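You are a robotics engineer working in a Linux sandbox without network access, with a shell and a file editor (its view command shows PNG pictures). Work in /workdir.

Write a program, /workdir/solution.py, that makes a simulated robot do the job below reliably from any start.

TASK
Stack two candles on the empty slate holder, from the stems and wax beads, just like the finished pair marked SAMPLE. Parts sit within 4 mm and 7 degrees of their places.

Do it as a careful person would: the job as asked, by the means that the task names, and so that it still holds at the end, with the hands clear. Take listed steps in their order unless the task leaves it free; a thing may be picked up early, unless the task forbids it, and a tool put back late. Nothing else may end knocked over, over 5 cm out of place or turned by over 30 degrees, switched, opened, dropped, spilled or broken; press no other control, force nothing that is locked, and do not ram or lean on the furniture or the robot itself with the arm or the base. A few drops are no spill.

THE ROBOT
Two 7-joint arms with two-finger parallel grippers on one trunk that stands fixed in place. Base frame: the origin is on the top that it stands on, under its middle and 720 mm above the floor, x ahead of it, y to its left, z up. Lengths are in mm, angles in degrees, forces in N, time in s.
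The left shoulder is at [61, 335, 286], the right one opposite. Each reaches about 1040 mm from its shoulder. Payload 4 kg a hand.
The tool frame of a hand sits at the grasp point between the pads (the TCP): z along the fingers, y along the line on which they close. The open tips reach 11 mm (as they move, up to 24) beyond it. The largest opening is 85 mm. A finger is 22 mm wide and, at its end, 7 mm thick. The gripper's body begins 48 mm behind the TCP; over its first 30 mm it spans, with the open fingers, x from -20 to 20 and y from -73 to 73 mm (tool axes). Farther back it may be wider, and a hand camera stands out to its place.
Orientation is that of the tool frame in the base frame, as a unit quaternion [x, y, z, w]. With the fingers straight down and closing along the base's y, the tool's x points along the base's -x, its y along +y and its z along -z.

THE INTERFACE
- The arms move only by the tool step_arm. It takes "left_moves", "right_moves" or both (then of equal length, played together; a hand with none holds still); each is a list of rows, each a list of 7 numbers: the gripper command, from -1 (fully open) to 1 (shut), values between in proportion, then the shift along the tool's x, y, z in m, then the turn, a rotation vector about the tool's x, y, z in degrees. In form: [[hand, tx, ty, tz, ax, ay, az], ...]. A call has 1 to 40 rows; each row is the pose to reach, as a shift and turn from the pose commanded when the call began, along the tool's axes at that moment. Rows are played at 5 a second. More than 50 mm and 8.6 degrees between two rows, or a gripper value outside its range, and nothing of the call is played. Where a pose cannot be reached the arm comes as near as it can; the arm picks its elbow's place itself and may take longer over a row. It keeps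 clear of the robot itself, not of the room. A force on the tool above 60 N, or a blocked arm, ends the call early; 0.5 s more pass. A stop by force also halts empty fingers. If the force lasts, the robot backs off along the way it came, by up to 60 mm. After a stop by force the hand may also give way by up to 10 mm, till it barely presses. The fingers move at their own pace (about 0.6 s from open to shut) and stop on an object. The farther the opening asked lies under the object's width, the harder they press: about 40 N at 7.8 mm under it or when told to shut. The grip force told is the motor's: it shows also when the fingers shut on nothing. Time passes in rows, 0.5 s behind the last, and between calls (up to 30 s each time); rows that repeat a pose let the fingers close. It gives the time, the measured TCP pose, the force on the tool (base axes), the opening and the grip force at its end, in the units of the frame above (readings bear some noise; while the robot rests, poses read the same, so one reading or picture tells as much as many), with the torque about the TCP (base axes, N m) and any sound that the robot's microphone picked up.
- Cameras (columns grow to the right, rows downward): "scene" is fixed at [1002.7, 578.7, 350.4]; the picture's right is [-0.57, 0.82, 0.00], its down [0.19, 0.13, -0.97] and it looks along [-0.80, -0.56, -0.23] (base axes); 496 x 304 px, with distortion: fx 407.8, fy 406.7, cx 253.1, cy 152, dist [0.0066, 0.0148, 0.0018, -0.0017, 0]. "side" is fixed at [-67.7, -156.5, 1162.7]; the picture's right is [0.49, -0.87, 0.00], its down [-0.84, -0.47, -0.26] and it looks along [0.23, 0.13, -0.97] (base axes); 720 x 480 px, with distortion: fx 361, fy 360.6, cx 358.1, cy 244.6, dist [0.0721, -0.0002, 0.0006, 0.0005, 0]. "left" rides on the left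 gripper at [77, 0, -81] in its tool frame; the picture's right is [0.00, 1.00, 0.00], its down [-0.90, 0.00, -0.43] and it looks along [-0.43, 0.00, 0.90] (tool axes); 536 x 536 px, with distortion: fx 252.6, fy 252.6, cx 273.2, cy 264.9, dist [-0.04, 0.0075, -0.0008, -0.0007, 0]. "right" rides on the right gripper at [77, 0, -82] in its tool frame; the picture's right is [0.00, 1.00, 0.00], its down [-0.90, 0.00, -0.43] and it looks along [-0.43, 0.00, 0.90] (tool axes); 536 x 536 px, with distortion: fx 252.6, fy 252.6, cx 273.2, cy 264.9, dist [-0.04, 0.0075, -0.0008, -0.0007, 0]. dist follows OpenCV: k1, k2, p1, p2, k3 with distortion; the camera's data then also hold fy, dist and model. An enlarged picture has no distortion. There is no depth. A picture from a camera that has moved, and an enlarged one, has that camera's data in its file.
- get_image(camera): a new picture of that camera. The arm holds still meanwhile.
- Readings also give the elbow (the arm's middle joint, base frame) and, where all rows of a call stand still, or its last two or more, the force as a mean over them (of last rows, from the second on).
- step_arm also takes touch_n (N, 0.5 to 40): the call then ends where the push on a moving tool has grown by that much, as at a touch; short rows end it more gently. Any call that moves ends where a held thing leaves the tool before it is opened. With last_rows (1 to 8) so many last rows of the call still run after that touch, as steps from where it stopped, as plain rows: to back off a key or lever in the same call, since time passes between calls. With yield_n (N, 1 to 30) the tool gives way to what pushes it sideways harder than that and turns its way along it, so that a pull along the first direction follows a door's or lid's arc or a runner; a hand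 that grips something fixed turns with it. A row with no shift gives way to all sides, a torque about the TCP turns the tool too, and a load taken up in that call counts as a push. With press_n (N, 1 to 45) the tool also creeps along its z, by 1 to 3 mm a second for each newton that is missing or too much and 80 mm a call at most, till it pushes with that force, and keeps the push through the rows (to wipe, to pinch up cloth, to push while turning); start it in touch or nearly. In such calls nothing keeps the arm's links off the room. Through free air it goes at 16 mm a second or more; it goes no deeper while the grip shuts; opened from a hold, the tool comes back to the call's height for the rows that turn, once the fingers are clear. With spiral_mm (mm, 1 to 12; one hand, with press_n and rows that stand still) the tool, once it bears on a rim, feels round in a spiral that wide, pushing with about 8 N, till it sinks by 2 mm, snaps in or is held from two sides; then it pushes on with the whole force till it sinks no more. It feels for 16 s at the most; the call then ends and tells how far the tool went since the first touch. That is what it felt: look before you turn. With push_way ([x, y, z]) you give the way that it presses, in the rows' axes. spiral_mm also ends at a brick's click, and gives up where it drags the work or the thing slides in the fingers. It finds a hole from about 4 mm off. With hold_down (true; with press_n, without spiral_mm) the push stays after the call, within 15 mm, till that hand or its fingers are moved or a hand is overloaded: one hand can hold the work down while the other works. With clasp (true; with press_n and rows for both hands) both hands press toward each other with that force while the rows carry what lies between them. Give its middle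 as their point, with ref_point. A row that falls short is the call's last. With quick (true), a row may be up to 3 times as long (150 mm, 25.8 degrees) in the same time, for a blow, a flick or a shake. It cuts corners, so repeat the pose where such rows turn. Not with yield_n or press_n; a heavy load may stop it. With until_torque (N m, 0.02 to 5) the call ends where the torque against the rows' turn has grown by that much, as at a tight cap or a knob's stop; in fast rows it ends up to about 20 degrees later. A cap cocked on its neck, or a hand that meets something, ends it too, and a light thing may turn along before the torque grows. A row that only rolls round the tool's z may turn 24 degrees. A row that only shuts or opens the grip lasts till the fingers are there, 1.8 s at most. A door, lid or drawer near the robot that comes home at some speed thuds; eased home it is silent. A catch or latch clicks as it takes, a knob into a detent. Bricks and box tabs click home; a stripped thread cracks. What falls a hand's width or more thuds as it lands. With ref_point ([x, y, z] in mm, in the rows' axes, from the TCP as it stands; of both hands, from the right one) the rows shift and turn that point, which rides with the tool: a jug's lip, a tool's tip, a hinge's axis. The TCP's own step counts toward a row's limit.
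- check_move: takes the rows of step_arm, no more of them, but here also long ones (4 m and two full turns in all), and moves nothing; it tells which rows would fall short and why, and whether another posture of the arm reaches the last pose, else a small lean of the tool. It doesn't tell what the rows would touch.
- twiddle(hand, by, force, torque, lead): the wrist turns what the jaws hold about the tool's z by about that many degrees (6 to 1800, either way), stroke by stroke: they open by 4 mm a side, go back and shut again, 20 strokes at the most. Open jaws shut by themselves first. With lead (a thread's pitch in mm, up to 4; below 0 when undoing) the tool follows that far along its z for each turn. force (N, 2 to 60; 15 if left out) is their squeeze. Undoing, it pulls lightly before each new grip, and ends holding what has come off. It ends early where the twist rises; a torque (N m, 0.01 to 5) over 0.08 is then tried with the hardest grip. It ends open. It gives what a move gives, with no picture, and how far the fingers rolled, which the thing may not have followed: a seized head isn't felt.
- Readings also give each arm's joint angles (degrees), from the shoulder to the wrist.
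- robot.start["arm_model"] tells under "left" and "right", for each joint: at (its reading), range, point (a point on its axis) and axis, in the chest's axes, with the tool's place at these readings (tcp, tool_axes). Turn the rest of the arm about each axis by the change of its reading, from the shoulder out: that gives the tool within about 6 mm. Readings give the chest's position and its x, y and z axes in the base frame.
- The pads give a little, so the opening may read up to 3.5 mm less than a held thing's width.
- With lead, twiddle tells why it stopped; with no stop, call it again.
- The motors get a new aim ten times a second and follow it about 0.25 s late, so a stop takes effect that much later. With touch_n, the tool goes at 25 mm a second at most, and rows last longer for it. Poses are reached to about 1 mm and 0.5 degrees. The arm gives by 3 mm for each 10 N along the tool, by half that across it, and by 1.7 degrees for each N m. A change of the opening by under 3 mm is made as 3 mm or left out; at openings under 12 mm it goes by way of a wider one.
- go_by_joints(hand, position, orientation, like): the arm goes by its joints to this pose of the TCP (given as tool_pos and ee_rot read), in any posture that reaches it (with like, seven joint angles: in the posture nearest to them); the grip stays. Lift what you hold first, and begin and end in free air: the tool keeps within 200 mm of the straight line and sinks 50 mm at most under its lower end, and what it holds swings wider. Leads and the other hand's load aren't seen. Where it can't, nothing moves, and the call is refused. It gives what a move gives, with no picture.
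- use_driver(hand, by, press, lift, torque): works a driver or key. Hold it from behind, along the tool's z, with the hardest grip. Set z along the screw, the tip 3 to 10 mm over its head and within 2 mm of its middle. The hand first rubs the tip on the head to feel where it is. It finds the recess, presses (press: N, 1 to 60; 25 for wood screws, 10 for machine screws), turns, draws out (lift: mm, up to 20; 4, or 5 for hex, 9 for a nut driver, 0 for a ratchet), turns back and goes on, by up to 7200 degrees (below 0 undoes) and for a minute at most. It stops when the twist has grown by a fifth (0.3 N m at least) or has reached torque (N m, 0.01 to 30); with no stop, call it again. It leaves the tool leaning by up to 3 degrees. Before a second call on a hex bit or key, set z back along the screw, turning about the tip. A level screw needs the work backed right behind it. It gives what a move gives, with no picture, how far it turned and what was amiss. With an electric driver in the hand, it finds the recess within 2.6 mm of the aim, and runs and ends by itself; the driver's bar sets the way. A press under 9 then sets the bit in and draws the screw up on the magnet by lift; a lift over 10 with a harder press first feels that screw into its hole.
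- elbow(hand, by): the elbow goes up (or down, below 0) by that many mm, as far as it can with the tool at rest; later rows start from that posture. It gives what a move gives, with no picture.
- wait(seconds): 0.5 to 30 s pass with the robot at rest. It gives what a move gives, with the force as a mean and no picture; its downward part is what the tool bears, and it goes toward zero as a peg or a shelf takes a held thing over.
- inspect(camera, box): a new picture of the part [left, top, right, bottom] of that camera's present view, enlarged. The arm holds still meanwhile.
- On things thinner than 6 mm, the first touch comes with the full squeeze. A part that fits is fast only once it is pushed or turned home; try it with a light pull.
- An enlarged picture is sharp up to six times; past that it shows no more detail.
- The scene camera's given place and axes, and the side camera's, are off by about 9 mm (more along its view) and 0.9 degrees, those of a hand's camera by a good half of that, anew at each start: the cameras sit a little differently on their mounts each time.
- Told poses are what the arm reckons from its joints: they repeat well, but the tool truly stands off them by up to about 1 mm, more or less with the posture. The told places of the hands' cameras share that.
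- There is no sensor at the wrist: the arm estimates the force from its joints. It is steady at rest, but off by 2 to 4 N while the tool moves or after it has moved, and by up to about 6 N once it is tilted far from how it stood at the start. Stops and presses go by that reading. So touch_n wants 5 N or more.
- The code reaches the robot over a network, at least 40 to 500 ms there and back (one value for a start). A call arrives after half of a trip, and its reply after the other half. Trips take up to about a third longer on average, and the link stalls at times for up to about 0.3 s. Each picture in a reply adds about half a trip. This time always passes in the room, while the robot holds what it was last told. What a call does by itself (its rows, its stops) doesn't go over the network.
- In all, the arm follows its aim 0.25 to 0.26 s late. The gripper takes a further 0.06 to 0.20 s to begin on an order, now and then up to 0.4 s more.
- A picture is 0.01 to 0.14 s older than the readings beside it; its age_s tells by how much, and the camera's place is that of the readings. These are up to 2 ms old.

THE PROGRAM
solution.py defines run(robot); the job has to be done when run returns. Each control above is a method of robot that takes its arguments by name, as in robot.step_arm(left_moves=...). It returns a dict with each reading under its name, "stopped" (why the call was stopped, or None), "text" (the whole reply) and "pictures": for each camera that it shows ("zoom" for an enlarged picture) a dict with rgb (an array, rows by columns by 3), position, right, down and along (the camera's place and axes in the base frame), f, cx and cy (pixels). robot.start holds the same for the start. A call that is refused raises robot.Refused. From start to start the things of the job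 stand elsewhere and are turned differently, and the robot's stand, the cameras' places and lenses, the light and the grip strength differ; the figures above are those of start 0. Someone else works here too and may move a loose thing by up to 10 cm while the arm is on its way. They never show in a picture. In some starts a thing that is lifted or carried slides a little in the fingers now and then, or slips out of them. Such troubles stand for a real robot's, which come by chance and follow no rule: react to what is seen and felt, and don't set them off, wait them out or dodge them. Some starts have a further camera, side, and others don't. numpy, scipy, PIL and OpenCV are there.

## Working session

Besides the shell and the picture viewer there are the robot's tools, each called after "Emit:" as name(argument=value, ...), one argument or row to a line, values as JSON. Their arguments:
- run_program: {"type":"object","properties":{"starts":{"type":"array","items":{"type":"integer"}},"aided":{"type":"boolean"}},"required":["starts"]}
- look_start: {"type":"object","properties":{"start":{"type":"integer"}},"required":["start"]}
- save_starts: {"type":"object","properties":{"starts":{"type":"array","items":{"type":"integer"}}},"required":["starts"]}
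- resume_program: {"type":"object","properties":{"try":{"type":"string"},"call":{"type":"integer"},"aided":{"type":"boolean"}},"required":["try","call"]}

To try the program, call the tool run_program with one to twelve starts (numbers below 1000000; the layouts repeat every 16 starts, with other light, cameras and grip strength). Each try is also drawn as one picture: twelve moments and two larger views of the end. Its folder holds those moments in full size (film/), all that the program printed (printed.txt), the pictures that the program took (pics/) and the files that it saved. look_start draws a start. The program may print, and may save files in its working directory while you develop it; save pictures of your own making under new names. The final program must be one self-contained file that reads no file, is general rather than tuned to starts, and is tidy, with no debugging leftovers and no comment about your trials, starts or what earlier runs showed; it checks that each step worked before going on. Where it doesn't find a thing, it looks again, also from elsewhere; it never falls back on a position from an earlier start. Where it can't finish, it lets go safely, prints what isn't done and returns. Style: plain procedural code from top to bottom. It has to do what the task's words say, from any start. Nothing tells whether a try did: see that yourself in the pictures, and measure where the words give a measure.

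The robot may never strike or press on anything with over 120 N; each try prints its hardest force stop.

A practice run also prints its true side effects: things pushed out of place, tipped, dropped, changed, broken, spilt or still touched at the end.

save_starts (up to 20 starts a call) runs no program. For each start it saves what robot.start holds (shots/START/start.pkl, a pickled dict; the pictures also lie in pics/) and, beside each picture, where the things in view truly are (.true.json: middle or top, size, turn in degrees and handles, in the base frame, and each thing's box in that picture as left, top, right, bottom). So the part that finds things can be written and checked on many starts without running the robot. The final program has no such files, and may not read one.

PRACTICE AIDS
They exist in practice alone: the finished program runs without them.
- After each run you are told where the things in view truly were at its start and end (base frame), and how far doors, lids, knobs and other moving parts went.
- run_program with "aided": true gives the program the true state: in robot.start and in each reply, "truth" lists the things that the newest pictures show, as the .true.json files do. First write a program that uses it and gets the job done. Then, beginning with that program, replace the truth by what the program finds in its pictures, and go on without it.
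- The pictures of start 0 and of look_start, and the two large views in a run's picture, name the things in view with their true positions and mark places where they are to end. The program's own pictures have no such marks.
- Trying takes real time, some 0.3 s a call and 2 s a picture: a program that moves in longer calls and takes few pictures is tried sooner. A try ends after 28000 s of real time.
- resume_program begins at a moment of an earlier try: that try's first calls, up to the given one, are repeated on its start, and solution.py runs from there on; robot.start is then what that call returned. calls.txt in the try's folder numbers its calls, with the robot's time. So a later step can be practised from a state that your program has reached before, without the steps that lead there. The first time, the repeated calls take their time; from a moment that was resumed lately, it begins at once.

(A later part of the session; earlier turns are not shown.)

Emit:
run_program(
  starts=[0,1,2,3,5,6],
  aided=true,
)

```text
start 0: the program ran to its end; ended at 474 s after 186 calls; force stops 0; side effects: stack stem broken; picture: runs/014_start0/film.png
truly, at the start (base frame, mm): slate holder middle [121.0, -109.0, 17.0], turned -163.0 degrees; wax stem middle [-180.0, -304.0, 79.0], turned 135.0 degrees; wax stem middle [304.0, 180.0, 79.0], turned 135.0 degrees; blue wax bead middle [430.0, 199.0, 8.0], turned -72.0 degrees; pink wax bead middle [-165.0, -430.0, 14.0], turned -139.0 degrees; yellow wax bead middle [-89.0, -167.0, 16.0], turned -162.0 degrees; green wax bead middle [118.0, 114.0, 11.0], turned 31.0 degrees; red wax bead middle [-37.0, -388.0, 13.0], turned 37.0 degrees; purple wax bead middle [-139.0, -334.0, 16.0], turned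 138.0 degrees; orange wax bead middle [211.0, 218.0, 11.0], turned -169.0 degrees; white wax bead middle [239.0, 109.0, 14.0], turned 54.0 degrees; teal wax bead middle [-243.0, -296.0, 14.0], turned 50.0 degrees; brown wax bead middle [318.0, 30.0, 19.0], turned -109.0 degrees; right bead board middle [276.0, 92.0, 15.0], turned 45.0 degrees
truly, at the end (base frame, mm): slate holder middle [121.0, -109.0, 17.0], turned -163.0 degrees; wax stem middle [66.0, -127.0, 89.0], turned 114.0 degrees; wax stem middle [176.0, -93.0, 89.0], turned -85.0 degrees; blue wax bead middle [65.0, -127.0, 42.0], turned -126.0 degrees; pink wax bead middle [65.0, -127.0, 64.0], turned 130.0 degrees; yellow wax bead middle [65.0, -126.0, 88.0], turned -171.0 degrees; green wax bead middle [65.0, -128.0, 109.0], turned 69.0 degrees; red wax bead middle [65.0, -128.0, 133.0], turned 150.0 degrees; purple wax bead middle [-140.0, -334.0, 16.0], turned 138.0 degrees; orange wax bead middle [211.0, 218.0, 11.0], turned -169.0 degrees; white wax bead middle [239.0, 109.0, 14.0], turned 54.0 degrees; teal wax bead middle [-243.0, -296.0, 14.0], turned 51.0 degrees; brown wax bead middle [318.0, 29.0, 19.0], turned -108.0 degrees
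The sample shows, from the bottom up: [['blue', 'pink', 'yellow', 'green', 'red'], ['purple', 'orange', 'white', 'teal', 'brown']]
Not done, these parts are not seated: white, purple, orange, teal, brown
TRUTH n 12 worst off 352.3 tilt 0 z [11, 14, 14, 16, 19, 42, 64, 88, 89, 89, 109, 133]

start 1: the program ran to its end; ended at 802 s after 274 calls; force stops 0; side effects: none; picture: runs/014_start1/film.png
truly, at the start (base frame, mm): slate holder middle [117.0, -155.0, 17.0], turned -11.0 degrees; wax stem middle [-180.0, -304.0, 79.0], turned 135.0 degrees; wax stem middle [304.0, 180.0, 79.0], turned 135.0 degrees; blue wax bead middle [441.0, 171.0, 8.0], turned -65.0 degrees; pink wax bead middle [-91.0, -475.0, 14.0], turned 125.0 degrees; yellow wax bead middle [-94.0, -170.0, 16.0], turned -98.0 degrees; green wax bead middle [118.0, 31.0, 11.0], turned 98.0 degrees; red wax bead middle [-156.0, -355.0, 19.0], turned -132.0 degrees; purple wax bead middle [-18.0, -238.0, 16.0], turned -51.0 degrees; orange wax bead middle [223.0, 218.0, 11.0], turned -96.0 degrees; white wax bead middle [252.0, -49.0, 13.0], turned -175.0 degrees; teal wax bead middle [-140.0, -226.0, 20.0], turned 16.0 degrees; brown wax bead middle [305.0, 62.0, 19.0], turned 135.0 degrees; right bead board middle [276.0, 92.0, 15.0], turned 45.0 degrees
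truly, at the end (base frame, mm): slate holder middle [117.0, -155.0, 17.0], turned -11.0 degrees; wax stem middle [173.0, -167.0, 89.0], turned 52.0 degrees; wax stem middle [59.0, -144.0, 89.0], turned 145.0 degrees; blue wax bead middle [59.0, -144.0, 42.0], turned 70.0 degrees; pink wax bead middle [59.0, -144.0, 64.0], turned -139.0 degrees; yellow wax bead middle [-94.0, -170.0, 16.0], turned -98.0 degrees; green wax bead middle [118.0, 31.0, 11.0], turned 98.0 degrees; red wax bead middle [-156.0, -354.0, 19.0], turned -132.0 degrees; purple wax bead middle [-18.0, -238.0, 16.0], turned -52.0 degrees; orange wax bead middle [223.0, 218.0, 11.0], turned -96.0 degrees; white wax bead middle [252.0, -49.0, 13.0], turned -176.0 degrees; teal wax bead middle [-140.0, -226.0, 20.0], turned 16.0 degrees; brown wax bead middle [305.0, 63.0, 19.0], turned 135.0 degrees
The sample shows, from the bottom up: [['purple', 'orange', 'white', 'teal', 'brown'], ['blue', 'pink', 'yellow', 'green', 'red']]
Not done, these parts are not seated: white, yellow, purple, green, orange, teal, red, brown
TRUTH n 12 worst off 387.2 tilt 13 z [11, 11, 13, 16, 16, 19, 19, 20, 42, 64, 89, 89]

start 2: the program ran to its end; ended at 7471 s after 2313 calls; force stops 0; side effects: stack stem broken; stack stem broken; picture: runs/014_start2/film.png
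truly, at the start (base frame, mm): slate holder middle [131.0, -136.0, 17.0], turned 18.0 degrees; wax stem middle [-180.0, -304.0, 79.0], turned 135.0 degrees; wax stem middle [304.0, 180.0, 79.0], turned 135.0 degrees; blue wax bead middle [399.0, 216.0, 8.0], turned 28.0 degrees; pink wax bead middle [-177.0, -421.0, 14.0], turned -31.0 degrees; yellow wax bead middle [-67.0, -161.0, 16.0], turned -172.0 degrees; green wax bead middle [194.0, 117.0, 17.0], turned -50.0 degrees; red wax bead middle [-55.0, -367.0, 16.0], turned -71.0 degrees; purple wax bead middle [-12.0, -264.0, 16.0], turned -50.0 degrees; orange wax bead middle [217.0, 182.0, 11.0], turned 100.0 degrees; white wax bead middle [241.0, 26.0, 14.0], turned 132.0 degrees; teal wax bead middle [-248.0, -225.0, 14.0], turned -162.0 degrees; brown wax bead middle [339.0, 29.0, 17.0], turned -171.0 degrees; right bead board middle [276.0, 92.0, 15.0], turned 45.0 degrees
truly, at the end (base frame, mm): slate holder middle [131.0, -136.0, 17.0], turned 18.0 degrees; wax stem middle [-169.0, -312.0, 77.0], turned 141.0 degrees; wax stem middle [92.0, -112.0, 19.0], turned -66.0 degrees; blue wax bead middle [399.0, 216.0, 8.0], turned 28.0 degrees; pink wax bead middle [-177.0, -421.0, 14.0], turned -31.0 degrees; yellow wax bead middle [-67.0, -160.0, 16.0], turned -172.0 degrees; green wax bead middle [194.0, 117.0, 17.0], turned -50.0 degrees; red wax bead middle [-55.0, -367.0, 16.0], turned -71.0 degrees; purple wax bead middle [-12.0, -264.0, 16.0], turned -51.0 degrees; orange wax bead middle [217.0, 182.0, 11.0], turned 100.0 degrees; white wax bead middle [241.0, 26.0, 14.0], turned 132.0 degrees; teal wax bead middle [-248.0, -225.0, 14.0], turned -162.0 degrees; brown wax bead middle [339.0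, 29.0, 17.0], turned -171.0 degrees
The sample shows, from the bottom up: [['blue', 'pink', 'yellow', 'green', 'red'], ['purple', 'orange', 'white', 'teal', 'brown']]
Not done, these parts are not seated: first stem, second stem, blue, white, yellow, purple, green, orange, pink, teal, red, brown
TRUTH n 12 worst off 396.1 tilt 90 z [8, 11, 14, 14, 14, 16, 16, 16, 17, 17, 19, 77]

start 3: the program ran to its end; ended at 1799 s after 740 calls; force stops 0; side effects: none; picture: runs/014_start3/film.png
truly, at the start (base frame, mm): slate holder middle [91.0, -90.0, 17.0], turned 61.0 degrees; wax stem middle [-180.0, -304.0, 79.0], turned 135.0 degrees; wax stem middle [304.0, 180.0, 79.0], turned 135.0 degrees; blue wax bead middle [457.0, 105.0, 8.0], turned 9.0 degrees; pink wax bead middle [-45.0, -360.0, 16.0], turned 140.0 degrees; yellow wax bead middle [-69.0, -161.0, 16.0], turned -43.0 degrees; green wax bead middle [170.0, 174.0, 11.0], turned -145.0 degrees; red wax bead middle [-134.0, -471.0, 13.0], turned -25.0 degrees; purple wax bead middle [12.0, -230.0, 16.0], turned 98.0 degrees; orange wax bead middle [214.0, 130.0, 17.0], turned 167.0 degrees; white wax bead middle [287.0, -20.0, 12.0], turned -15.0 degrees; teal wax bead middle [-163.0, -182.0, 14.0], turned 100.0 degrees; brown wax bead middle [255.0, 71.0, 19.0], turned -141.0 degrees; right bead board middle [276.0, 92.0, 15.0], turned 45.0 degrees
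truly, at the end (base frame, mm): slate holder middle [91.0, -90.0, 17.0], turned 61.0 degrees; wax stem middle [-108.0, -302.0, 23.0], turned -1.0 degrees; wax stem middle [63.0, -141.0, 89.0], turned -134.0 degrees; blue wax bead middle [455.0, 109.0, 8.0], turned 5.0 degrees; pink wax bead middle [-47.0, -359.0, 14.0], turned 141.0 degrees; yellow wax bead middle [-69.0, -158.0, 16.0], turned -46.0 degrees; green wax bead middle [170.0, 174.0, 11.0], turned -145.0 degrees; red wax bead middle [-134.0, -471.0, 13.0], turned -25.0 degrees; purple wax bead middle [10.0, -230.0, 16.0], turned 96.0 degrees; orange wax bead middle [212.0, 130.0, 17.0], turned 168.0 degrees; white wax bead middle [287.0, -19.0, 12.0], turned -16.0 degrees; teal wax bead middle [-163.0, -182.0, 14.0], turned 100.0 degrees; brown wax bead middle [254.0, 72.0, 19.0], turned -140.0 degrees
The sample shows, from the bottom up: [['blue', 'pink', 'yellow', 'green', 'red'], ['purple', 'orange', 'white', 'teal', 'brown']]
Not done, these parts are not seated: second stem, blue, white, yellow, purple, green, orange, pink, teal, red, brown
TRUTH n 12 worst off 384.5 tilt 102 z [8, 11, 12, 13, 14, 14, 16, 16, 17, 19, 23, 89]

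start 5: the program ran to its end; ended at 789 s after 327 calls; force stops 0; side effects: stack stem broken; stack stem broken; picture: runs/014_start5/film.png
truly, at the start (base frame, mm): slate holder middle [104.0, -115.0, 17.0], turned 49.0 degrees; wax stem middle [-180.0, -304.0, 79.0], turned 135.0 degrees; wax stem middle [307.0, 177.0, 79.0], turned 140.0 degrees; blue wax bead middle [355.0, 159.0, 14.0], turned -37.0 degrees; pink wax bead middle [-62.0, -409.0, 14.0], turned -71.0 degrees; yellow wax bead middle [-75.0, -221.0, 16.0], turned -175.0 degrees; green wax bead middle [112.0, 97.0, 11.0], turned 108.0 degrees; red wax bead middle [-158.0, -373.0, 19.0], turned -35.0 degrees; purple wax bead middle [-56.0, -136.0, 14.0], turned 37.0 degrees; orange wax bead middle [154.0, 148.0, 11.0], turned 161.0 degrees; white wax bead middle [247.0, -26.0, 14.0], turned 110.0 degrees; teal wax bead middle [-223.0, -197.0, 14.0], turned 27.0 degrees; brown wax bead middle [302.0, 38.0, 19.0], turned -41.0 degrees; right bead board middle [287.0, 87.0, 15.0], turned 50.0 degrees
truly, at the end (base frame, mm): slate holder middle [104.0, -115.0, 17.0], turned 49.0 degrees; wax stem middle [62.0, -166.0, 89.0], turned 98.0 degrees; wax stem middle [200.0, -137.0, 4.0], turned -72.0 degrees; blue wax bead middle [356.0, 156.0, 14.0], turned -37.0 degrees; pink wax bead middle [-62.0, -409.0, 14.0], turned -71.0 degrees; yellow wax bead middle [-74.0, -222.0, 16.0], turned -174.0 degrees; green wax bead middle [112.0, 97.0, 11.0], turned 108.0 degrees; red wax bead middle [-155.0, -375.0, 19.0], turned -34.0 degrees; purple wax bead middle [-145.0, -77.0, 10.0], turned 0.0 degrees; orange wax bead middle [154.0, 148.0, 11.0], turned 161.0 degrees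; white wax bead middle [247.0, -28.0, 14.0], turned 109.0 degrees; teal wax bead middle [-223.0, -197.0, 14.0], turned 27.0 degrees; brown wax bead middle [302.0, 36.0, 19.0], turned -41.0 degrees
The sample shows, from the bottom up: [['blue', 'pink', 'yellow', 'green', 'red'], ['purple', 'orange', 'white', 'teal', 'brown']]
Not done, these parts are not seated: blue, white, yellow, purple, green, orange, pink, teal, red, brown
TRUTH n 12 worst off 312.1 tilt 90 z [4, 10, 11, 11, 14, 14, 14, 14, 16, 19, 19, 89]

start 6: the program ran to its end; ended at 3403 s after 1051 calls; force stops 0; side effects: none; picture: runs/014_start6/film.png
truly, at the start (base frame, mm): slate holder middle [132.0, -136.0, 17.0], turned 36.0 degrees; wax stem middle [-180.0, -304.0, 79.0], turned 135.0 degrees; wax stem middle [295.0, 166.0, 79.0], turned 136.0 degrees; blue wax bead middle [417.0, 199.0, 8.0], turned 177.0 degrees; pink wax bead middle [-127.0, -478.0, 14.0], turned 97.0 degrees; yellow wax bead middle [-69.0, -214.0, 16.0], turned -83.0 degrees; green wax bead middle [146.0, 54.0, 17.0], turned 20.0 degrees; red wax bead middle [-102.0, -418.0, 16.0], turned -133.0 degrees; purple wax bead middle [-4.0, -247.0, 16.0], turned 135.0 degrees; orange wax bead middle [187.0, 160.0, 11.0], turned -75.0 degrees; white wax bead middle [258.0, -43.0, 14.0], turned 66.0 degrees; teal wax bead middle [-273.0, -316.0, 14.0], turned 113.0 degrees; brown wax bead middle [287.0, 79.0, 19.0], turned -87.0 degrees; right bead board middle [269.0, 78.0, 15.0], turned 46.0 degrees
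truly, at the end (base frame, mm): slate holder middle [132.0, -136.0, 17.0], turned 36.0 degrees; wax stem middle [86.0, -170.0, 89.0], turned -120.0 degrees; wax stem middle [178.0, -102.0, 89.0], turned 61.0 degrees; blue wax bead middle [142.0, -252.0, 8.0], turned 134.0 degrees; pink wax bead middle [-127.0, -478.0, 14.0], turned 97.0 degrees; yellow wax bead middle [-70.0, -213.0, 16.0], turned -83.0 degrees; green wax bead middle [147.0, 55.0, 17.0], turned 20.0 degrees; red wax bead middle [-102.0, -418.0, 16.0], turned -133.0 degrees; purple wax bead middle [-5.0, -247.0, 16.0], turned 134.0 degrees; orange wax bead middle [187.0, 160.0, 11.0], turned -75.0 degrees; white wax bead middle [258.0, -42.0, 14.0], turned 66.0 degrees; teal wax bead middle [-273.0, -316.0, 14.0], turned 113.0 degrees; brown wax bead middle [288.0, 80.0, 19.0], turned -87.0 degrees
The sample shows, from the bottom up: [['blue', 'pink', 'yellow', 'green', 'red'], ['purple', 'orange', 'white', 'teal', 'brown']]
Not done, these parts are not seated: blue, white, yellow, purple, green, orange, pink, teal, red, brown
TRUTH n 12 worst off 386.7 tilt 11 z [8, 11, 14, 14, 14, 16, 16, 16, 17, 19, 89, 89]
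```

```bash
cd /workdir && wc -l src/* devhooks.py && ls runs | tail -20
```

```text
   74 src/00_head.py
  169 src/10_kin.py
  100 src/20_move.py
  100 src/25_go.py
  210 src/30_see.py
  187 src/35_find.py
   56 src/36_sample.py
  223 src/40_plan.py
  100 src/50_survey.py
  342 src/60_work.py
   42 devhooks.py
 1603 total
007_start4
008_start4
009_start0
010_start4
011_start16
011_start17
011_start18
011_start19
011_start20
011_start21
011_start22
011_start23
012_start4
013_start4
014_start0
014_start1
014_start2
014_start3
014_start5
014_start6
```

```bash
cd /workdir && cat src/00_head* src/10_kin* src/20_move* src/25_go*
```

```text
"""Stacks two candles from stems and wax beads on the empty slate holder, as the sample shows them.

The hand cameras survey the table, read the sample and measure every part before it is taken and again
before it is seated. Lengths are in mm, angles in degrees. A thing is a dict with its name, kind, centre
and axes; its last axis runs along its bore or its length.
"""
import cv2
import numpy as np
from scipy.optimize import least_squares
from scipy.spatial.transform import Rotation

UP = np.array([0.0, 0.0, 1.0])
HANDS = ("left", "right")

# The robot and the room. A block is [x, y, heading, half length, half width, rounding, bottom, top].
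FRAME_BLOCKS = [[60, -330, 0, 0, 0, 47, 0, 240], [60, 330, 0, 0, 0, 47, 0, 240],
                [20, -330, 0, 18, 28, 6, 0, 85], [20, 330, 0, 18, 28, 6, 0, 85],
                [60, -332, 0, 0, 0, 62, 225, 335], [60, 332, 0, 0, 0, 62, 225, 335],
                [0, 0, 0, 0, 0, 52, 0, 48], [0, 0, 0, 0, 0, 47, 48, 90],
                [20, 0, 0, 50, 25, 3, 85, 109], [-60, 0, 0, 20, 0, 37, 85, 121]]
FRAME_RODS = [([-6, 0, 110], [-235, 0, 980], 23), ([-230, 0, 900], [-230, 0, 1100], 130)]
WALL_NORMAL, WALL, TABLE_FRONT = np.array([-0.7071, 0.7071, 0.0]), 430.0, -350.0
LINK_FLOOR, CLUTTER_TOP = 70.0, 80.0
JOINT_RESERVE = np.array([8, 8, 8, 3, 8, 6, 8])
JOINT_WEIGHT = np.array([1.0, 1.2, 0.9, 1.0, 0.6, 0.6, 0.25])
PARKED = {"left": [-45, 5, 0, 100, 0, 75], "right": [-50, 5, 0, 100, 0, 75]}
PATH_GAPS = [30.0, 24.0, 18.0]
TOUCH = 7.0
# Leans of the hand from a part's axis in order of preference, for beads and for stems.
LEANS = ([32, 25, 42, 52], [20, 10, 28, 55])

# The parts: radius and height, and outlines as (radius, height above the middle).
KINDS = dict(blue="disc", white="disc", yellow="saucer", purple="saucer", green="drum", orange="drum",
             pink="ball", teal="ball", red="cone", brown="cone")
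SIZES = dict(disc=(25, 16), saucer=(22.5, 20), drum=(16.5, 22), ball=(18, 28), cone=(19, 26), stem=(5, 146))
PROFILES = dict(disc=[(24, -8), (25, -4.5), (25, 4.5), (24, 8)],
                saucer=[(13, -10), (22.5, -4.7), (22.5, 4.7), (13, 10)],
                drum=[(15, -11), (16.5, -9.5), (16.5, 9.5), (15, 11)],
                ball=[(np.sqrt(18 ** 2 - z ** 2), z) for z in np.linspace(-14, 14, 9)],
                cone=[(17, -13), (19, -11), (19, -5), (8.5, 13)],
                stem=[(5, -73), (5, 56), (2.55, 65)])
STEMS = ("first stem", "second stem")
STEM_RADIUS, STEM_LENGTH = SIZES["stem"]
BORE, STACK_ROOM, STEM_PLAY = 5.65, 120, 13.0
SLATE, SLATE_TOP = (100, 42.5), 14.0
SOCKET_X, SOCKET_RADIUS, SOCKET_FLOOR, SOCKET_TOP = 58.0, 15.0, 16.0, 34.0
BOARD, BOARD_TOP, BLOCK_TOP = (117.5, 77.5), 6.0, 30.0
CANDLE_TOP = SOCKET_FLOOR + STEM_LENGTH

# Colours as ranges of hue, saturation and value, once the table's colour has been set right.
TABLE_COLOUR = np.array([0.54, 0.615, 0.525])
PALETTE = dict(blue=[(217, 234), (0.42, 1), (0.15, 2)], white=[(15, 70), (0, 0.16), (0.55, 2)],
               yellow=[(45, 64), (0.47, 1), (0.4, 2)], purple=[(280, 300), (0.36, 1), (0.15, 2)],
               green=[(98, 118), (0.41, 1), (0.15, 2)], orange=[(21, 32), (0.58, 1), (0.55, 2)],
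               pink=[(342, 360), (0.22, 0.5), (0.4, 2)], teal=[(165, 182), (0.45, 1), (0.12, 2)],
               red=[(-3, 10), (0.6, 1), (0.22, 2)], brown=[(19, 30), (0.55, 0.75), (0.12, 0.47)],
               board=[(21, 31), (0.4, 0.55), (0.33, 0.68)], slate=[(0, 360), (0, 0.06), (0.24, 0.46)],
               cream=[(40, 55), (0.24, 0.46), (0.44, 2)], table=[(85, 150), (0.1, 0.33), (0.15, 2)])
# The least shares of a thing that a fit must have in view, on outer edges, on inner edges and in its colour.
LEAST_SHARES = dict(bead=(0.55, 0.6, 0.45, 0.25), stem=(0.3, 0.5, 0.2, 0.3),
                    holder=(0.4, 0.45, 0.4, 0.3), board=(0.4, 0.5, 0.5, 0.4))

# A level grid over the table, and views that sweep it: hand, aim, distance, heading and slant.
CELL = 2.5
GRID = np.stack(np.meshgrid(np.arange(-520, 760, CELL), np.arange(-720, 560, CELL)), -1)
ON_TABLE = (GRID @ WALL_NORMAL[:2] > TABLE_FRONT) & (GRID @ WALL_NORMAL[:2] < WALL)
SWEEP = [("left", [340, 150, 0], 390, 20, 14), ("left", [340, 150, 0], 390, -120, 14),
         ("left", [130, -80, 0], 390, -30, 14), ("left", [130, -80, 0], 390, -170, 14),
         ("left", [-60, 175, 70], 380, 175, 42), ("right", [130, -80, 0], 390, 20, 14),
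         ("right", [130, -80, 0], 390, 160, 14), ("right", [-60, 175, 70], 430, 135, 42),
         ("right", [-130, -250, 0], 390, 100, 14), ("right", [-150, -400, 0], 390, 120, 14),
         ("right", [-150, -400, 0], 390, -120, 14)]


# ---------------------------------------------------------------- geometry helpers

def unit(v):
    v = np.asarray(v, float)
    return v / np.maximum(np.linalg.norm(v, axis=-1, keepdims=True), 1e-9)


def norm(v):
    return np.linalg.norm(v, axis=-1)


def angle_between(a, b):
    return np.degrees(np.arccos(np.clip((unit(a) * unit(b)).sum(-1), -1, 1)))


def turn(axis, degrees):
    return Rotation.from_rotvec(np.multiply.outer(np.radians(degrees), unit(axis))).as_matrix()


def frame_of(axis):
    """Three axes as columns, the last along the given one."""
    side = unit(np.cross([0, 1.0, 0] if abs(axis[1]) < 0.9 else [1.0, 0, 0], axis))
    return np.column_stack([side, np.cross(axis, side), axis])


def hand_axes(heading, lean):
    """The tool leans out of the vertical towards a heading, camera uppermost, jaws level."""
    return turn(UP, heading) @ turn([0, 1, 0], -np.asarray(lean, float)) @ np.diag([1.0, -1, -1])


# ---------------------------------------------------------------- arm kinematics

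def read_arm(start, hand):
    """The arm's model, with its joints kept off their ends and away from singular postures."""
    arm = {key: np.array(value, float) for key, value in start["arm_model"][hand].items()}
    arm["axis"], arm["chest"] = unit(arm["axis"]), np.array(start["chest position"], float)
    arm["low"] = np.maximum(arm["range"][:, 0] + JOINT_RESERVE, [-180, -25, -115, 20, -130, 14, -180])
    arm["high"] = np.minimum(arm["range"][:, 1] - JOINT_RESERVE, [180, 100, 115, 180, 130, 180, 180])
    return arm


def forward(arm, q):
    """Tool places, tool axes, joint points and joint axes for rows of joint angles."""
    q = np.atleast_2d(q)
    R = np.tile(np.eye(3), (len(q), 1, 1))
    shift = np.tile(arm["chest"], (len(q), 1))
    points, axes = [], []
    for i in range(7):
        point, axis = arm["point"][i], arm["axis"][i]
        points.append(R @ point + shift)
        axes.append(R @ axis)
        R = R @ turn(axis, q[:, i] - arm["at"][i])
        shift = points[-1] - R @ point
    return R @ arm["tcp"] + shift, R @ arm["tool_axes"].T, np.stack(points, 1), np.stack(axes, 1)


def follow(arm, q, p, R, steps=4):
    """The joint angles nearest to q that reach the poses, and which of them are in range."""
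    q = np.atleast_2d(q).astype(float)
    for step in range(steps + 1):
        at, now, points, axes = forward(arm, q)
        miss = np.hstack([(p - at) / 300, Rotation.from_matrix(R @ now.transpose(0, 2, 1)).as_rotvec()])
        if step < steps:
            J = np.concatenate([np.cross(axes, (at[:, None] - points) / 300), axes], 2)
            gain = np.linalg.solve(J.transpose(0, 2, 1) @ J + 1e-4 * np.eye(6), miss[..., None])
            q = q + np.clip(np.degrees((J @ gain)[..., 0]), -25, 25)
    return q, (norm(miss) < 4e-3) & (joint_room(arm, q) > 0)


def joint_room(arm, q):
    """Degrees left to the nearest joint end, less a reserve."""
    return np.minimum(q - arm["low"], arm["high"] - q).min(-1)


def postures(arm, p, R):
    """Elbow-up postures for each pose: the pose's index and the joint angles."""
    _, rest, points, axes = (a[0] for a in forward(arm, np.zeros(7)))
    sign = np.sign(axes[:, 1] + axes[:, 2])
    shoulder = points[1]
    upper, fore = points[3, 2] - points[1, 2], points[5, 2] - points[3, 2]
    line = p - R[:, :, 2] * norm(arm["tcp"] - arm["point"][5]) - shoulder
    length = norm(line)
    swings = np.radians(np.arange(-60, 61, 15))
    index = np.repeat(np.flatnonzero((length > 235) & (length < upper + fore - 10)), len(swings))
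    if not len(index):
        return index, np.zeros((0, 7))
    swing = np.resize(swings, len(index))[:, None]
    line, length = line[index], length[index, None]
    side = unit(np.cross(UP, line))
    along = (upper ** 2 - fore ** 2 + length ** 2) / (2 * length)
    out = np.cross(unit(line), side) * np.cos(swing) + side * np.sin(swing)
    elbow = unit(line) * along + out * np.sqrt(upper ** 2 - along ** 2)
    hinge = unit(np.cross(elbow, line))
    upper_axes = np.stack([np.cross(hinge, unit(elbow)), hinge, unit(elbow)], 2)
    bend = angle_between(elbow, line - elbow)
    wrist_axes = (upper_axes @ turn([0, 1, 0], bend)).transpose(0, 2, 1) @ R[index] @ rest.T
    q = np.column_stack([euler_zyz(upper_axes), bend, euler_zyz(wrist_axes)])
    leaning_back = q * [1, -1, 1, 1, 1, 1, 1] + [180, 0, 180, 0, 0, 0, 0]
    q, index = np.vstack([q, leaning_back]), np.tile(index, 2)
    q = (q * sign + 180) % 360 - 180
    near = joint_room(arm, q) > -5
    if not near.any():
        return index[near], q[near]
    q, good = follow(arm, q[near], p[index[near]], R[index[near]], 3)
    return index[near][good], q[good]


def euler_zyz(R):
    return np.degrees(np.column_stack([np.arctan2(R[:, 1, 2], R[:, 0, 2]), np.arccos(np.clip(R[:, 2, 2], -1, 1)),
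                                       np.arctan2(R[:, 2, 1], -R[:, 2, 0])]))


# ---------------------------------------------------------------- clearances

def tip_reach(opening):
    """How far the finger tips stand out beyond the TCP."""
    return float(np.interp(opening, [0, 20, 43, 60, 75, 85], [24, 23.8, 22, 19, 15, 11]))


def hand_balls(opening):
    """The hand as balls [x, y, z, radius] in the tool frame."""
    gap, tip = opening / 2, tip_reach(opening)
    half = [[x, gap + 3.5, tip - 3.5, 3.5] for x in (-7.5, 0, 7.5)]
    half += [[x, gap + 7, tip - back, 7] for x in (-4.5, 4.5) for back in (13, 25, 37)]
    knee, root = np.array([gap + 21, tip - 55]), np.array([57, -72 - opening / 6])
    half += [[x, *(knee + (root - knee) * k), 12] for x in (-6, 6) for k in (0, 0.5, 1)]
    half += [[0, 24, -85, 20], [0, 14, -66, 19], [62, 30, -153, 19]]
    middle = [[0, 0, -125, 41], [0, 0, -165, 41], [-41, 0, -96, 21], [-41, 0, -112, 21],
              [12, 0, -56, 8], [82, 0, -99, 20], [52, 0, -116, 10], [62, 0, -153, 19]]
    return np.array(half + [[x, -y, z, r] for x, y, z, r in half] + middle)


def placed(balls, p, R):
    """Tool-frame balls at each of the poses."""
    centres = p[:, None] + balls[:, :3] @ R.transpose(0, 2, 1)
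    return np.concatenate([centres, np.broadcast_to(balls[:, 3:], centres.shape[:2] + (1,))], 2)


def link_balls(p, points):
    """Upper arm (6 balls), forearm (6) and wrist (3) for each posture."""
    runs = [(points[:, 1], points[:, 3], np.linspace(0.2, 1, 6), [50, 48, 48, 48, 52, 64]),
            (points[:, 3], points[:, 5], np.linspace(0.17, 1, 6), [52, 44, 42, 42, 46, 54]),
            (points[:, 5], p, np.array([0.13, 0.25, 0.36]), [44, 40, 39])]
    centres = np.concatenate([a[:, None] + (b - a)[:, None] * k[:, None] for a, b, k, _ in runs], 1)
    radii = np.concatenate([run[3] for run in runs]).astype(float)
    return np.concatenate([centres, np.broadcast_to(radii[:, None], centres.shape[:2] + (1,))], 2)


def gap_to_blocks(balls, blocks):
    """Least gap to upright blocks [x, y, heading, half length, half width, rounding, bottom, top]."""
    gap = np.full(balls.shape[:-1], 999.0)
    for x, y, heading, long, wide, rounding, bottom, top in blocks:
        c, s = np.cos(np.radians(heading)), np.sin(np.radians(heading))
        dx, dy = balls[..., 0] - x, balls[..., 1] - y
        flat = np.hypot(np.maximum(abs(c * dx + s * dy) - long, 0), np.maximum(abs(c * dy - s * dx) - wide, 0)) - rounding
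        high = np.maximum(bottom - balls[..., 2], balls[..., 2] - top)
        gap = np.minimum(gap, np.hypot(np.maximum(flat, 0), np.maximum(high, 0)) + np.minimum(np.maximum(flat, high), 0))
    return (gap - balls[..., 3]).min(-1)


def gap_to_rod(balls, a, b, radius):
    a, b = np.asarray(a, float)[..., None, :], np.asarray(b, float)[..., None, :]
    k = np.clip(((balls[..., :3] - a) * (b - a)).sum(-1) / ((b - a) ** 2).sum(-1), 0, 1)
    return (norm(balls[..., :3] - a - (b - a) * k[..., None]) - balls[..., 3] - radius).min(-1)


def gap_to_frame(balls):
    """Least gap to the robot's fixed parts: arm bases and camera mast."""
    return np.minimum.reduce([gap_to_blocks(balls, FRAME_BLOCKS)] + [gap_to_rod(balls, *rod) for rod in FRAME_RODS])


# ---------------------------------------------------------------- moving the arms

def call(job, name, **arguments):
    reply = getattr(job["robot"], name)(**arguments)
    if "left_tool_pos" in reply:
        job["now"] = reply
    return reply


def other(hand):
    return "left" if hand == "right" else "right"


def joints(job, hand):
    return np.array(job["now"][hand + "_joint angles"], float)


def tool_pose(job, hand):
    return np.array(job["now"][hand + "_tool_pos"], float), Rotation.from_quat(job["now"][hand + "_ee_rot"]).as_matrix()


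def opening_of(job, hand):
    return float(job["now"][hand + "_opening"])


def arm_rods(job, hand, q):
    """An arm as thick rods, for the other arm to keep away from."""
    p, R, points, _ = (a[0] for a in forward(job["arms"][hand], q))
    return [(points[1], points[3], 62), (points[3], points[5], 56), (points[5], p - 140 * R[:, 2], 45),
            (p - 150 * R[:, 2] + 20 * R[:, 0], p - 45 * R[:, 2], 85)]


def gaps(job, hand, q, balls, blocks, rods):
    """For each posture the least gap to the robot itself, and the least gap to the things."""
    p, R, points, _ = forward(job["arms"][hand], q)
    tool, links = placed(balls, p, R), link_balls(p, points)
    both = np.concatenate([tool, links], 1)
    own = [gap_to_frame(both[:, np.r_[:len(balls), len(balls) + 3:len(balls) + 15]]),
           gap_to_rod(tool, points[:, 1], points[:, 3], 48),
           (WALL - both[..., :3] @ WALL_NORMAL - both[..., 3]).min(1),
           (links[..., 2] - links[..., 3]).min(1) - LINK_FLOOR]
    own += [gap_to_rod(both, *rod) - 15 for rod in rods]
    return np.minimum.reduce(own), gap_to_blocks(both, blocks)


def find_path(job, hand, start, goal, balls, resting):
    """Postures from start to goal with clear straight joint moves between them, past the other arm at rest; or None."""
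    arm, ends, blocks = job["arms"][hand], np.array([start, goal]), obstacles(job)
    rods = arm_rods(job, other(hand), resting)
    own_end, things_end = gaps(job, hand, ends, balls, blocks, rods)
    lowest = min(forward(arm, ends)[0][:, 2].min() - 10, 110)

    def clear_share(a, b, margin):
        """How much of each straight move from a row of a to a row of b is clear."""
        a, b = np.broadcast_arrays(np.atleast_2d(a), np.atleast_2d(b))
        counts = (norm((b - a) * JOINT_WEIGHT) / 2.5).astype(int) + 1
        done, alive = np.zeros(len(a), int), np.arange(len(a))
        while len(alive):
            k = np.minimum((done[alive, None] + np.arange(1, 9)) / counts[alive, None], 1)
            q = (a[alive, None] + (b - a)[alive, None] * k[..., None]).reshape(-1, 7)
            own, things = gaps(job, hand, q, balls, blocks, rods)
            away = norm((q[:, None] - ends) * JOINT_WEIGHT)
            good = own > np.minimum((own_end - 2 + 0.4 * np.maximum(away - 6, 0)).min(1), margin)
            good &= things > np.minimum((things_end - 2 + 0.6 * np.maximum(away - 3, 0)).min(1), margin)
            good &= forward(arm, q)[0][:, 2] > lowest
            run = np.cumprod(good.reshape(-1, 8), 1).sum(1)
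            done[alive] += run
            alive = alive[(run == 8) & (done[alive] < counts[alive])]
        return np.minimum(done / counts, 1)

    if clear_share(start, goal, PATH_GAPS[0])[0] == 1:
        return [goal]
    trees = [([start], [-1]), ([goal], [-1])]
    for attempt, margin in enumerate(np.repeat(PATH_GAPS, 8)):
        aims = start + (goal - start) * job["random"].random((24, 1)) + job["random"].normal(size=(24, 7)) * (10 + 3 * attempt)
        aims, tips = np.clip(aims, arm["low"], arm["high"]), []
        for nodes, parents in trees[::1 if attempt % 2 else -1]:
            known = np.array(nodes)
            nearest = norm((aims[:, None] - known) * JOINT_WEIGHT).argmin(1)
            share = clear_share(known[nearest], aims, margin)
            aims = known[nearest] + (aims - known[nearest]) * share[:, None]
            tips.append(len(nodes) + np.arange(len(aims)))
            nodes += list(aims)
            parents += list(nearest)
        if (share == 1).any():
            halves = [[], []]
            for half, (nodes, parents), tip in zip(halves, trees, tips[::1 if attempt % 2 else -1]):
                at = tip[(share == 1).argmax()]
                while at >= 0:
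                    half.append(nodes[at])
                    at = parents[at]
            rest, path = halves[0][::-1] + halves[1][1:], []
            while len(rest) > 1:
                reach = np.flatnonzero(clear_share(rest[0], rest[1:], margin) == 1)
                rest = rest[(reach[-1] if len(reach) else 0) + 1:]
                path.append(rest[0])
            return path
    return None


def grip_value(opening):
    return float(np.clip(1 - opening / 42.5, -1, 1))


def set_opening(job, hand, opening):
    job["grip"][hand] = grip_value(opening)
    call(job, "step_arm", **{hand + "_moves": [[job["grip"][hand], 0, 0, 0, 0, 0, 0]] * 3})


def glide(job, hand, way, R=None, **options):
    """Straight moves through (place, mm a row), turning on the first; tells whether they ran to their end."""
    start, axes = tool_pose(job, hand)
    spin = np.zeros(3) if R is None else Rotation.from_matrix(axes.T @ R).as_rotvec(degrees=True)
    rows, at = [], start
    for place, step in way:
        count = int(min(max(norm(place - at) / step, 0 if rows else norm(spin) / 4) + 1, 40 - len(rows) - len(way)))
        shares = np.linspace(0, 1, max(count, 1) + 1)[1:]
        rows += [[job["grip"][hand], *((at + (place - at) * k - start) @ axes / 1000), *(spin * (1 if rows else k))] for k in shares]
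        at = place
    return call(job, "step_arm", **{hand + "_moves": rows}, **options)["stopped"] is None


def arrive(job, hand, plan):
    """Brings the tool to the free pose at which a plan starts; tells whether it got there."""
    def close_by(distance, degrees):
        p, R = tool_pose(job, hand)
        return norm(p - plan["start"]) < distance and np.degrees(Rotation.from_matrix(R.T @ plan["R"]).magnitude()) < degrees

    if not close_by(15, 12) and not (park(job, other(hand)) and travel(job, hand, plan["posture"])):
        return False
    return close_by(3, 2) or (glide(job, hand, [(plan["start"], 10)], plan["R"]) and close_by(4, 3))


def carried_balls(job, hand):
    """The hand with whatever it holds."""
    balls = hand_balls(opening_of(job, hand))
    held = job["held"][hand]
    return balls if held is None else np.vstack([balls, thing_balls(held)])


def travel(job, hand, goal):
    """Takes the arm to a posture along a clear path; tells whether it got there."""
    arm, holding = job["arms"][hand], job["held"][hand] is not None
    for attempt in range(4):
        path = find_path(job, hand, joints(job, hand), goal, carried_balls(job, hand), joints(job, other(hand)))
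        if path is None:
            return False
        on_course = True
        for corner in path:
            start = joints(job, hand)
            for q in legs(arm, start, corner, 1 + attempt):
                p, R = (a[0] for a in forward(arm, q)[:2])
                try:
                    reply = call(job, "go_by_joints", hand=hand, position=p.tolist(), like=q.tolist(),
                                 orientation=Rotation.from_matrix(R).as_quat().tolist())
                except job["robot"].Refused as refusal:
                    trace("refused", refusal, q.round())
                    on_course = False
                    break
                if holding and lost_hold(job, hand):
                    return False
                off = norm(forward(arm, joints(job, hand))[2][0] - forward(arm, q)[2][0]).max()
                if reply["stopped"] or off > 35 or abs(joints(job, hand) - q).max() > 45:
                    trace("off course", reply["stopped"], q.round(), joints(job, hand))
                    on_course = False
                    break
            if not on_course:
                break
        if on_course:
            return True
    return False


def legs(arm, start, end, fineness):
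    """Postures along a straight joint move, spaced so that the tool stays near the chord of each leg."""
    for count in range(1, 9):
        q = start + (end - start) * np.linspace(0, 1, 2 * count + 1)[:, None]
        p = forward(arm, q)[0]
        bulge = p[1::2] - (p[:-1:2] + p[2::2]) / 2
        if norm(bulge).max() < 35 and abs(end - start)[:6].max() / count < 70 and abs(end - start)[6] / count < 130:
            break
    return start + (end - start) * np.linspace(0, 1, count * fineness + 1)[1:, None]


def parked(job, hand):
    return np.append(PARKED[hand], np.clip(joints(job, hand)[6], -160, 160))


def park(job, hand):
    return abs(joints(job, hand) - parked(job, hand)).max() < 15 or travel(job, hand, parked(job, hand))


def lost_hold(job, hand):
    """Whether the fingers have shut on nothing, in which case the hand counts as empty."""
    if job["held"][hand] and opening_of(job, hand) < 0.8 * SIZES[job["held"][hand]["kind"]][0]:
        job["fallen"][job["held"][hand]["name"]] = tool_pose(job, hand)[0] * [1, 1, 0]
        job["held"][hand] = None
    return job["held"][hand] is None
```

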